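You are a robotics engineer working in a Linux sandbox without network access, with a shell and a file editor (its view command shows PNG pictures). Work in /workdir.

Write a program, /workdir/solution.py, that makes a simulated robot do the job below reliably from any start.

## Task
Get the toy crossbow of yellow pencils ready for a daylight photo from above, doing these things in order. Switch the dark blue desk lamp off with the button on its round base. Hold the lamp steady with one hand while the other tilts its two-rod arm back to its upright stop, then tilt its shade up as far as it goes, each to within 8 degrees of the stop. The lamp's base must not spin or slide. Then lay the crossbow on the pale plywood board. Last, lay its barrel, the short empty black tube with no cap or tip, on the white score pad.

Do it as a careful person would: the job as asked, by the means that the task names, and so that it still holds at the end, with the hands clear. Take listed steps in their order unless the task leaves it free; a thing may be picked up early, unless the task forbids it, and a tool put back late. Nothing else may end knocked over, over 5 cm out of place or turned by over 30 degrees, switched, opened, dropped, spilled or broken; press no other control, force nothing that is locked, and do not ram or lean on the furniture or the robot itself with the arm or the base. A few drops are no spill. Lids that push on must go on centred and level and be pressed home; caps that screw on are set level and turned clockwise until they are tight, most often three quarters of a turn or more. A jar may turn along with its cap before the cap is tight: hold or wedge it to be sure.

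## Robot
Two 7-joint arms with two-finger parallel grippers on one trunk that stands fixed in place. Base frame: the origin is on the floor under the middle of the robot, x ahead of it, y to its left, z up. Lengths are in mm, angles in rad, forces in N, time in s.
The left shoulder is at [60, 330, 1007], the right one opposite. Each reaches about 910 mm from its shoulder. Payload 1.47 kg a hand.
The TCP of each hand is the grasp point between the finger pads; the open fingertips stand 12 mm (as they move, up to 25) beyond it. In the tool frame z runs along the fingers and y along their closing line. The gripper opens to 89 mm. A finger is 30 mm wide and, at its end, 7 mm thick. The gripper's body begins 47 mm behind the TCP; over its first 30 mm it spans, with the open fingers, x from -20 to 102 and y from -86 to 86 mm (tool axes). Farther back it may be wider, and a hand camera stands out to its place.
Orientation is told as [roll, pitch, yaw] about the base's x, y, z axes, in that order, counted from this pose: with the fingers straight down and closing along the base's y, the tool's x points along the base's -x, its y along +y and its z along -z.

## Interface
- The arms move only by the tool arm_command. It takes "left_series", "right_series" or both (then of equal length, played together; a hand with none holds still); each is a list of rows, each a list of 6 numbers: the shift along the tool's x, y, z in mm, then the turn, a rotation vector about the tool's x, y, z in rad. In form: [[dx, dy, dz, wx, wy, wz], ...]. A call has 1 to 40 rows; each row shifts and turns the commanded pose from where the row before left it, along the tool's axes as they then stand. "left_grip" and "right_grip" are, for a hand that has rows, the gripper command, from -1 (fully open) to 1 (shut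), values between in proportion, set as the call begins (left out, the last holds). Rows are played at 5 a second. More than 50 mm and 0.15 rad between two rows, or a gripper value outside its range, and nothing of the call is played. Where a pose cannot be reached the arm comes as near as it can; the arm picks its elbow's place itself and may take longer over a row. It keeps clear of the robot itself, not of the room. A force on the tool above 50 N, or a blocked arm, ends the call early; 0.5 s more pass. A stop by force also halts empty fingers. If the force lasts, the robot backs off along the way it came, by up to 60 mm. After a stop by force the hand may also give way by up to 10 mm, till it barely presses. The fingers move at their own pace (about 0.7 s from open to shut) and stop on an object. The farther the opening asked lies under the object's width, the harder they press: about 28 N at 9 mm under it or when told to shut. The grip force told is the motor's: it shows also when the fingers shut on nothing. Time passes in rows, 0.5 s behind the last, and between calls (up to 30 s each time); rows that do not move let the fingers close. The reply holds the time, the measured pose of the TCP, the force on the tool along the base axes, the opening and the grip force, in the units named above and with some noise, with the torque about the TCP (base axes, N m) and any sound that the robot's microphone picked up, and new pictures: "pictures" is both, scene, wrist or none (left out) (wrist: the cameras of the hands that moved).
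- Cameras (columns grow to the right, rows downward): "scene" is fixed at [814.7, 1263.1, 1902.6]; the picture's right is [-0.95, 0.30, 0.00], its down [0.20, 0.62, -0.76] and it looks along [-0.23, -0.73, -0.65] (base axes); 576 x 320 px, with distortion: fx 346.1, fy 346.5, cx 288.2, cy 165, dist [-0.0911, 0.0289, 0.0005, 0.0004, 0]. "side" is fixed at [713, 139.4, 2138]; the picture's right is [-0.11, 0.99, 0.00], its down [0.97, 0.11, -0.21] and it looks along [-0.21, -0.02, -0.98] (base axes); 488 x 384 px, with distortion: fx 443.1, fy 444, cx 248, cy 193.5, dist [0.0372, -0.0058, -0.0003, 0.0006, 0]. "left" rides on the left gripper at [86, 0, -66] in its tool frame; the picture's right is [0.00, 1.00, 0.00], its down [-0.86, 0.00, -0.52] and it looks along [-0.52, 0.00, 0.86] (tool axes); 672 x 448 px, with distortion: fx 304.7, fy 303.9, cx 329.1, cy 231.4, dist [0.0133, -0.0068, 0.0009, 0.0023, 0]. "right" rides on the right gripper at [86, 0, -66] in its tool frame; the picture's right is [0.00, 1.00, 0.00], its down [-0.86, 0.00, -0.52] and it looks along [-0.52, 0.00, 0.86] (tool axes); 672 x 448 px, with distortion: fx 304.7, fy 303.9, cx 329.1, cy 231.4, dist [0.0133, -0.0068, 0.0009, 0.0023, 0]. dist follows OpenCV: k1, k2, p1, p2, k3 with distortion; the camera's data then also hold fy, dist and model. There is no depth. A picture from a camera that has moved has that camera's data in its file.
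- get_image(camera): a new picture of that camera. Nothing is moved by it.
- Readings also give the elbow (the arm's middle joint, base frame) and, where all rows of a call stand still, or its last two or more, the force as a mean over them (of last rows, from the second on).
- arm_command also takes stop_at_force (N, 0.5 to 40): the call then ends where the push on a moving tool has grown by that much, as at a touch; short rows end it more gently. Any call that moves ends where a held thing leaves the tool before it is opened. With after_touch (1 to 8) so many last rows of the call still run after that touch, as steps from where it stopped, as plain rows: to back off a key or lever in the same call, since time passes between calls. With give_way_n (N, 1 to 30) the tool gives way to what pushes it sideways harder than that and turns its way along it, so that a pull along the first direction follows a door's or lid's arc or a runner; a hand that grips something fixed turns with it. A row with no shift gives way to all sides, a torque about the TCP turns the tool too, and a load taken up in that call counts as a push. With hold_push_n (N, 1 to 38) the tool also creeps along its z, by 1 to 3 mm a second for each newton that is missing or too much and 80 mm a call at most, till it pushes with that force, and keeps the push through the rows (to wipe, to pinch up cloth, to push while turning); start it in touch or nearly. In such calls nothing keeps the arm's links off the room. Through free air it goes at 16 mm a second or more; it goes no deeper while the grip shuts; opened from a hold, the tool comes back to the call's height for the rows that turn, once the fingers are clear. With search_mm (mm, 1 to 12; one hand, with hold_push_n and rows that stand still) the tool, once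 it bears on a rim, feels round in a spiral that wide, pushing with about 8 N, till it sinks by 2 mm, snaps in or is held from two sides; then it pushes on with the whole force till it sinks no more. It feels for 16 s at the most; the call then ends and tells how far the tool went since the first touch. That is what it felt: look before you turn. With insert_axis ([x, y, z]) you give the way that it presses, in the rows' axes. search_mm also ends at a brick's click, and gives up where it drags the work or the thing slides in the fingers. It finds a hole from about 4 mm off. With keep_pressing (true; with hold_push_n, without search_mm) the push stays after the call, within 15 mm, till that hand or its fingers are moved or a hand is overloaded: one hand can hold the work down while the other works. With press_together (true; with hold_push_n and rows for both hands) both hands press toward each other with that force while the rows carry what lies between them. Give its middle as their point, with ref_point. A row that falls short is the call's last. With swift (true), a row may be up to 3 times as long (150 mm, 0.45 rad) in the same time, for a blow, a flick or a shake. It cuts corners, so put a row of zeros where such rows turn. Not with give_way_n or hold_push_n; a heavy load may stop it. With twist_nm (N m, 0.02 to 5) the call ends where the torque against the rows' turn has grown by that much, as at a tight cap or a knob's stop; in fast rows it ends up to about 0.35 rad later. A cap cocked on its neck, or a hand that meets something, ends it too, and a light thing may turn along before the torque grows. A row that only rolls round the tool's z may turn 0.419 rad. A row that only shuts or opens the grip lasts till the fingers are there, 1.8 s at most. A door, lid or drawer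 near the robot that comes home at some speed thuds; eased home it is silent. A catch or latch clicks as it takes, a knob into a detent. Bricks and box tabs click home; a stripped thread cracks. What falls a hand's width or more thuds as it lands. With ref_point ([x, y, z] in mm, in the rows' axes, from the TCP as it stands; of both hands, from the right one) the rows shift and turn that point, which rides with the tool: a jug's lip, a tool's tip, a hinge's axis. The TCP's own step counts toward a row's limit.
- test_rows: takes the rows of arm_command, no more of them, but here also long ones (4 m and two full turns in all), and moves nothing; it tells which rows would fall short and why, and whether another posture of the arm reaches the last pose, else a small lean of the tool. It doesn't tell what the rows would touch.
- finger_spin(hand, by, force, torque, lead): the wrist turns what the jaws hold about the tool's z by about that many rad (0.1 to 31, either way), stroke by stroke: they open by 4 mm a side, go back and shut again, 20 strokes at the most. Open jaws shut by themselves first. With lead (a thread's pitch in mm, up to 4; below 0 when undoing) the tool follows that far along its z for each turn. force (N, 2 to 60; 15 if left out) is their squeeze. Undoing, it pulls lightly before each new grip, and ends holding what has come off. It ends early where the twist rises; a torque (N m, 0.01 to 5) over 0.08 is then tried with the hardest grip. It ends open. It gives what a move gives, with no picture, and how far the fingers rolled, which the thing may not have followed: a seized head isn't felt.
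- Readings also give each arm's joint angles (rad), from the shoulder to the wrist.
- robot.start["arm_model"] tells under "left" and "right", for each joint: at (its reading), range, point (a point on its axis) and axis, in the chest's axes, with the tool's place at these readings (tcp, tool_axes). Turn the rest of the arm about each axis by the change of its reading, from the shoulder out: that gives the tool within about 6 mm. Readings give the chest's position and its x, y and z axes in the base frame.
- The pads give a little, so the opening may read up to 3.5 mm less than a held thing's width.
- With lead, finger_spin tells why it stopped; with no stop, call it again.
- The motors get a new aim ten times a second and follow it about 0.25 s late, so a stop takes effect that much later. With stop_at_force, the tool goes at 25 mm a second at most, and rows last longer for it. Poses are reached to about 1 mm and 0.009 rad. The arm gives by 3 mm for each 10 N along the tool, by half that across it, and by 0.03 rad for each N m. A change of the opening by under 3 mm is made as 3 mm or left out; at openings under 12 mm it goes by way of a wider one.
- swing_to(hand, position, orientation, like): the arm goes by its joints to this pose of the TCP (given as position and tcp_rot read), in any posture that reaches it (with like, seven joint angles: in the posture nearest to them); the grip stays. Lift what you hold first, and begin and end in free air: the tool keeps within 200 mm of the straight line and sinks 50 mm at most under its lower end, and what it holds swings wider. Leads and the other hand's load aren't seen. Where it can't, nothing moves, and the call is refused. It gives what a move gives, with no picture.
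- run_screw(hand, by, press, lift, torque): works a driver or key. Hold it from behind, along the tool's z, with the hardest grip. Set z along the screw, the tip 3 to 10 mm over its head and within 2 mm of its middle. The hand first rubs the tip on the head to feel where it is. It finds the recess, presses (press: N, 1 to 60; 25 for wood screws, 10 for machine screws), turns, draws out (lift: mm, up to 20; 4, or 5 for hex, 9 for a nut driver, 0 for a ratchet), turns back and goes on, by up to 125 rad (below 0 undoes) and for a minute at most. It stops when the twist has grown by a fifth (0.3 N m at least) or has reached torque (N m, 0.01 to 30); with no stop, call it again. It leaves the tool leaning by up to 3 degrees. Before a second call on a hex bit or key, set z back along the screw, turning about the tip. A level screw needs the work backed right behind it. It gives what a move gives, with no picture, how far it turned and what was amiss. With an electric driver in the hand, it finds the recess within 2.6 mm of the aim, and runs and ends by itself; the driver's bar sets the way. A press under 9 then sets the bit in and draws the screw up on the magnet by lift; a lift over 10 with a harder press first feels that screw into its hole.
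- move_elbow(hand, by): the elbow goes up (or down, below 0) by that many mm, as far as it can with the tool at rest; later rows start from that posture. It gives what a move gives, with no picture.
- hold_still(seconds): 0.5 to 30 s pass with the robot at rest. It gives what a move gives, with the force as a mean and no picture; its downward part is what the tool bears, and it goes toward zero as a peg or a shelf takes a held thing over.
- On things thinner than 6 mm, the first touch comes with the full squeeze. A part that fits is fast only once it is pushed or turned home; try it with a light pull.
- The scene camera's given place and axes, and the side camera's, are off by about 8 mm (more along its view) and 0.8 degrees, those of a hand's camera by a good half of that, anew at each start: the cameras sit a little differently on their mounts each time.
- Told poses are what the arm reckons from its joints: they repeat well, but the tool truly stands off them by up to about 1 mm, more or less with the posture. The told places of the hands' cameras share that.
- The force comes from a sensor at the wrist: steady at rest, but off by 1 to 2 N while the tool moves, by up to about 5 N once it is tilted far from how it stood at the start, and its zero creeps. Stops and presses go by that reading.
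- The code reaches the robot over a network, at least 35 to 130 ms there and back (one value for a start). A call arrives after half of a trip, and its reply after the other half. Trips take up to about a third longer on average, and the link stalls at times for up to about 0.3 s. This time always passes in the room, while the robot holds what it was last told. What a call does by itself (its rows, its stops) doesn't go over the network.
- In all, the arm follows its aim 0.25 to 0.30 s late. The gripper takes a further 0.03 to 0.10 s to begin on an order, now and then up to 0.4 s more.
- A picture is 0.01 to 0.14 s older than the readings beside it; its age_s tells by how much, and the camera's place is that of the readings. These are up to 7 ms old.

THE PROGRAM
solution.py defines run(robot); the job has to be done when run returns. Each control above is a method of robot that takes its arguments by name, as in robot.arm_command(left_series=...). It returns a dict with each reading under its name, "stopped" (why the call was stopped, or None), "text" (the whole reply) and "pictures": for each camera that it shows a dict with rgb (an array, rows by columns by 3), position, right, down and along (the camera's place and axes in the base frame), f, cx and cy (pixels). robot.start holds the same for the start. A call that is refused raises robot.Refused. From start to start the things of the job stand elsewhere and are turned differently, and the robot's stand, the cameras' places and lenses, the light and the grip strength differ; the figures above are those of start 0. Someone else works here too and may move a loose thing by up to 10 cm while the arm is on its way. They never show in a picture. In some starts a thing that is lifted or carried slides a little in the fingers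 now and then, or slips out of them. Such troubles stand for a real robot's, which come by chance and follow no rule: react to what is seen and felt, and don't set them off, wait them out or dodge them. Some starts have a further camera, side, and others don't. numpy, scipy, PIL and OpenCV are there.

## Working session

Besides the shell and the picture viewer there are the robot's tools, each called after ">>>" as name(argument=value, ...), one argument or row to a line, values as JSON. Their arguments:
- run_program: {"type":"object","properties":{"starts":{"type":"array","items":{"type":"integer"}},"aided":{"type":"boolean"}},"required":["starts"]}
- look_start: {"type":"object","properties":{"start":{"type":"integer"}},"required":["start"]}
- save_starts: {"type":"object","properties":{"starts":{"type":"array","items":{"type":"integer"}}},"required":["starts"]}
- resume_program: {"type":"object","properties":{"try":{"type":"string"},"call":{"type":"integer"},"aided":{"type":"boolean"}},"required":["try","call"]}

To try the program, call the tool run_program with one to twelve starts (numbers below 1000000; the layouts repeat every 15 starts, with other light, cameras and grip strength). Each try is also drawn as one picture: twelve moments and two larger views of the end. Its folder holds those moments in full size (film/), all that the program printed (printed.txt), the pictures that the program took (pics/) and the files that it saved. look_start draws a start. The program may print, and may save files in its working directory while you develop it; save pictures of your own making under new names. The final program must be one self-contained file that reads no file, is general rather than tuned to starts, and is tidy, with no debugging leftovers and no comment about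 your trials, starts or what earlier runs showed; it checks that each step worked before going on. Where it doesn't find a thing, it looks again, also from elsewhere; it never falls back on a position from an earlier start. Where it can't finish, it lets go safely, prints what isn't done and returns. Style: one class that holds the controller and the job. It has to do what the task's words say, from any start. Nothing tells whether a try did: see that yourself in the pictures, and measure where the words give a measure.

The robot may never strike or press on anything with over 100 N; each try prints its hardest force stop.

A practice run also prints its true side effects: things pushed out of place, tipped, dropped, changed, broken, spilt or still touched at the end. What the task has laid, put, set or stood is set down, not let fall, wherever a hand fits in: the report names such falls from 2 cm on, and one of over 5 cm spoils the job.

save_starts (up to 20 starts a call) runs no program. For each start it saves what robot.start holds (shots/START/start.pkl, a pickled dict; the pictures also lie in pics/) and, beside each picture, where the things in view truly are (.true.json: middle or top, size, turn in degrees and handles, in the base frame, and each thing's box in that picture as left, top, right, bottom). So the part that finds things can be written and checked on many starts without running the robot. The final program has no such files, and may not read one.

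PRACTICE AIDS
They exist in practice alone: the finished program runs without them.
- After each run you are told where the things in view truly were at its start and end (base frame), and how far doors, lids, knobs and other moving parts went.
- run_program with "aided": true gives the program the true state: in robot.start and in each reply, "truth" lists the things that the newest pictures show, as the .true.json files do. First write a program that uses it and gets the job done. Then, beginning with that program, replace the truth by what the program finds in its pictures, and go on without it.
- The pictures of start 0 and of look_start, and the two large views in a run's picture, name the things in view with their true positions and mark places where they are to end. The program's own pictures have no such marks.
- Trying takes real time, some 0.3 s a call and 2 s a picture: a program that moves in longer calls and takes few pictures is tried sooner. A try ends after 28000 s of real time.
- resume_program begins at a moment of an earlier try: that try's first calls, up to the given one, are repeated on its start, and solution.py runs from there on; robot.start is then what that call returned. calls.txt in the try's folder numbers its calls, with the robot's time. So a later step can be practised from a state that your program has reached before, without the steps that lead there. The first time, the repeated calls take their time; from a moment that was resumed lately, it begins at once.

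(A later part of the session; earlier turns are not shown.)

View /tmp/b.png

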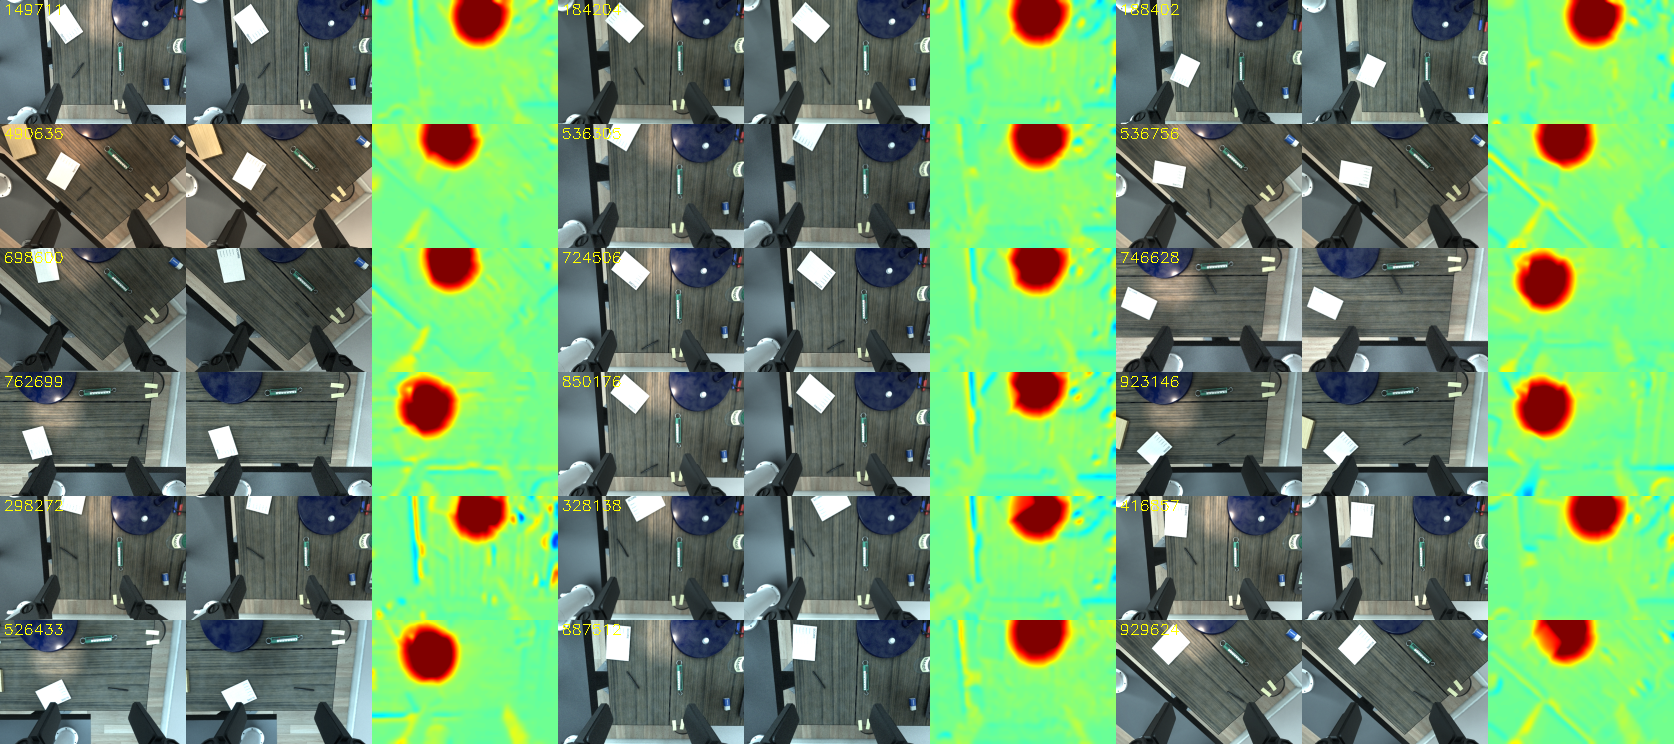

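View /tmp/c.png

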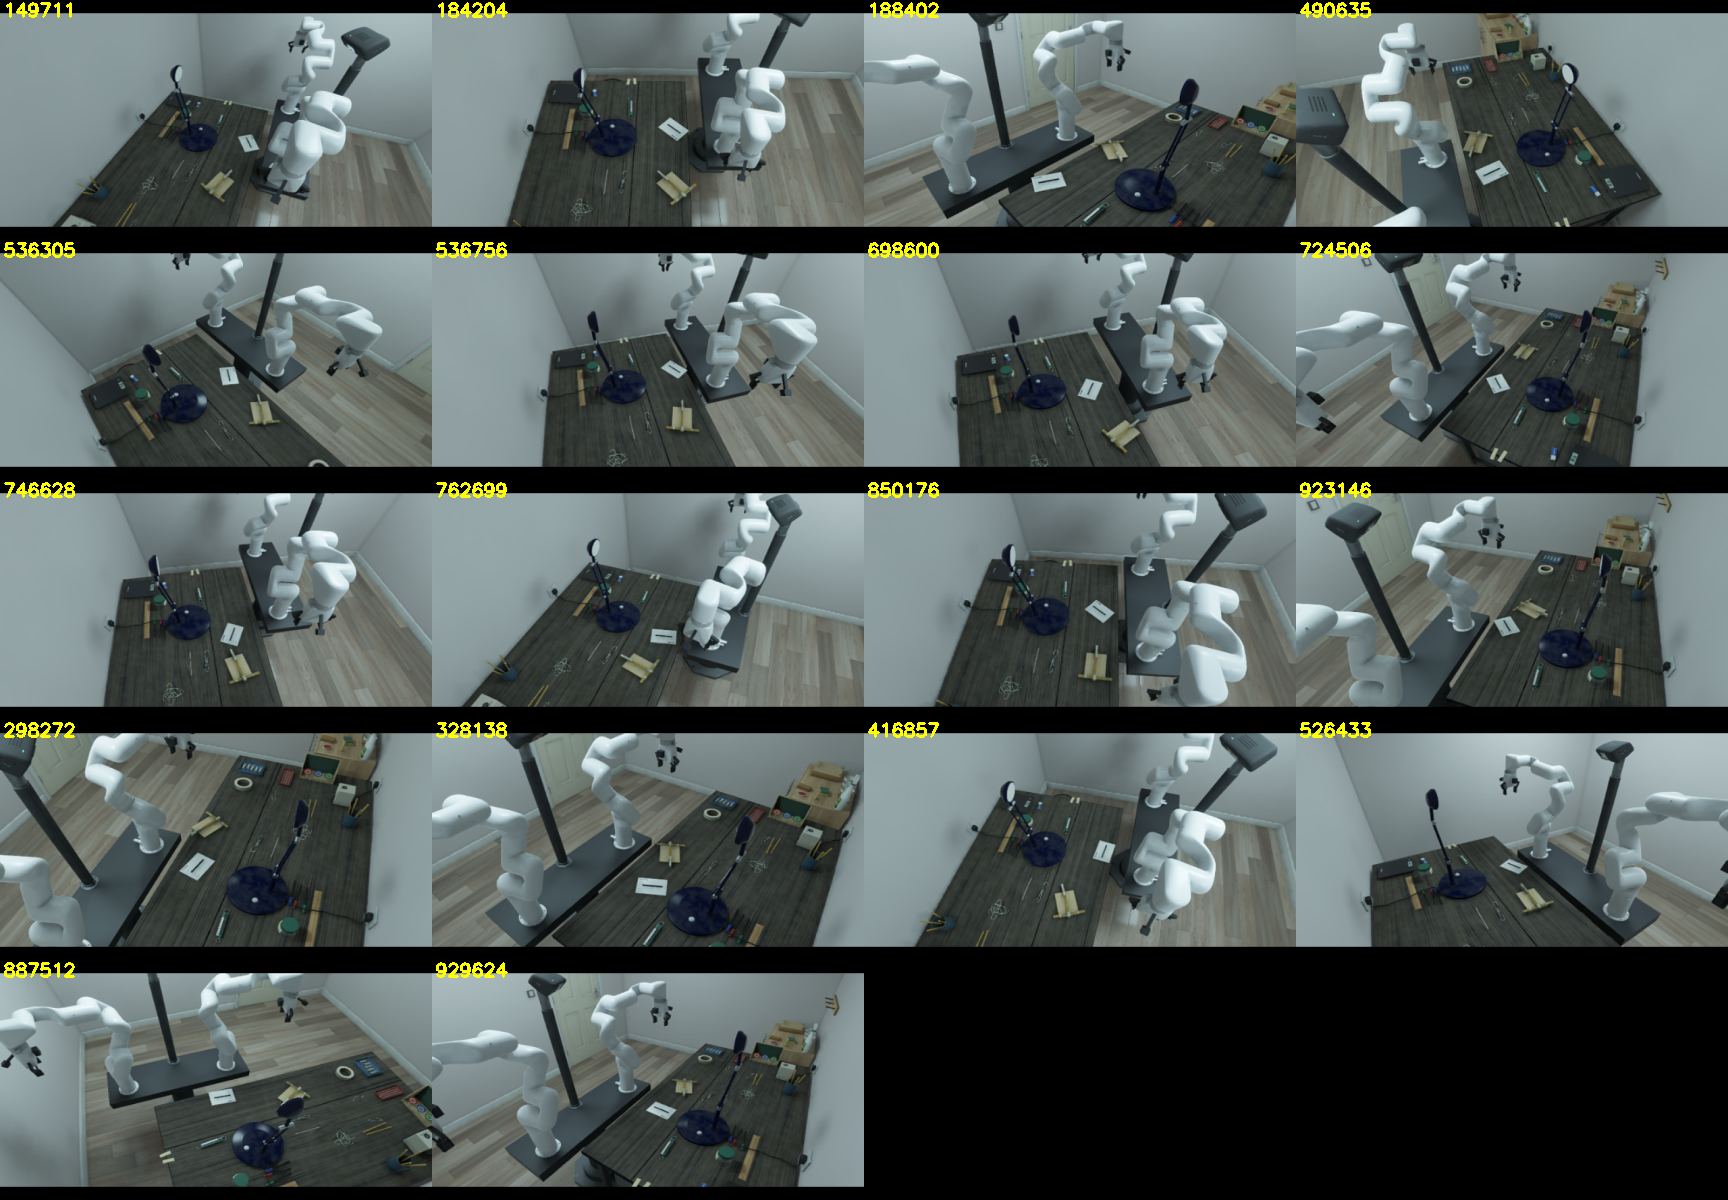

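```bash
cd /workdir && md5sum solution.py final_v2.py && python3 -m py_compile solution.py && echo compiled && wc -l solution.py && grep -nE "open\(|pickle|imread|imwrite|truth|np\.load|np\.save" solution.py; grep -nE "^class |^def " solution.py; ls runs | tail -4
```

```text
b14439b9c7110e7af88968028d96224c  solution.py
b14439b9c7110e7af88968028d96224c  final_v2.py
compiled
1333 solution.py
81:class Unfinished(Exception):
85:class CrossbowPhoto:
1332:def run(robot):
035_start416857
035_start526433
035_start887512
035_start929624
```

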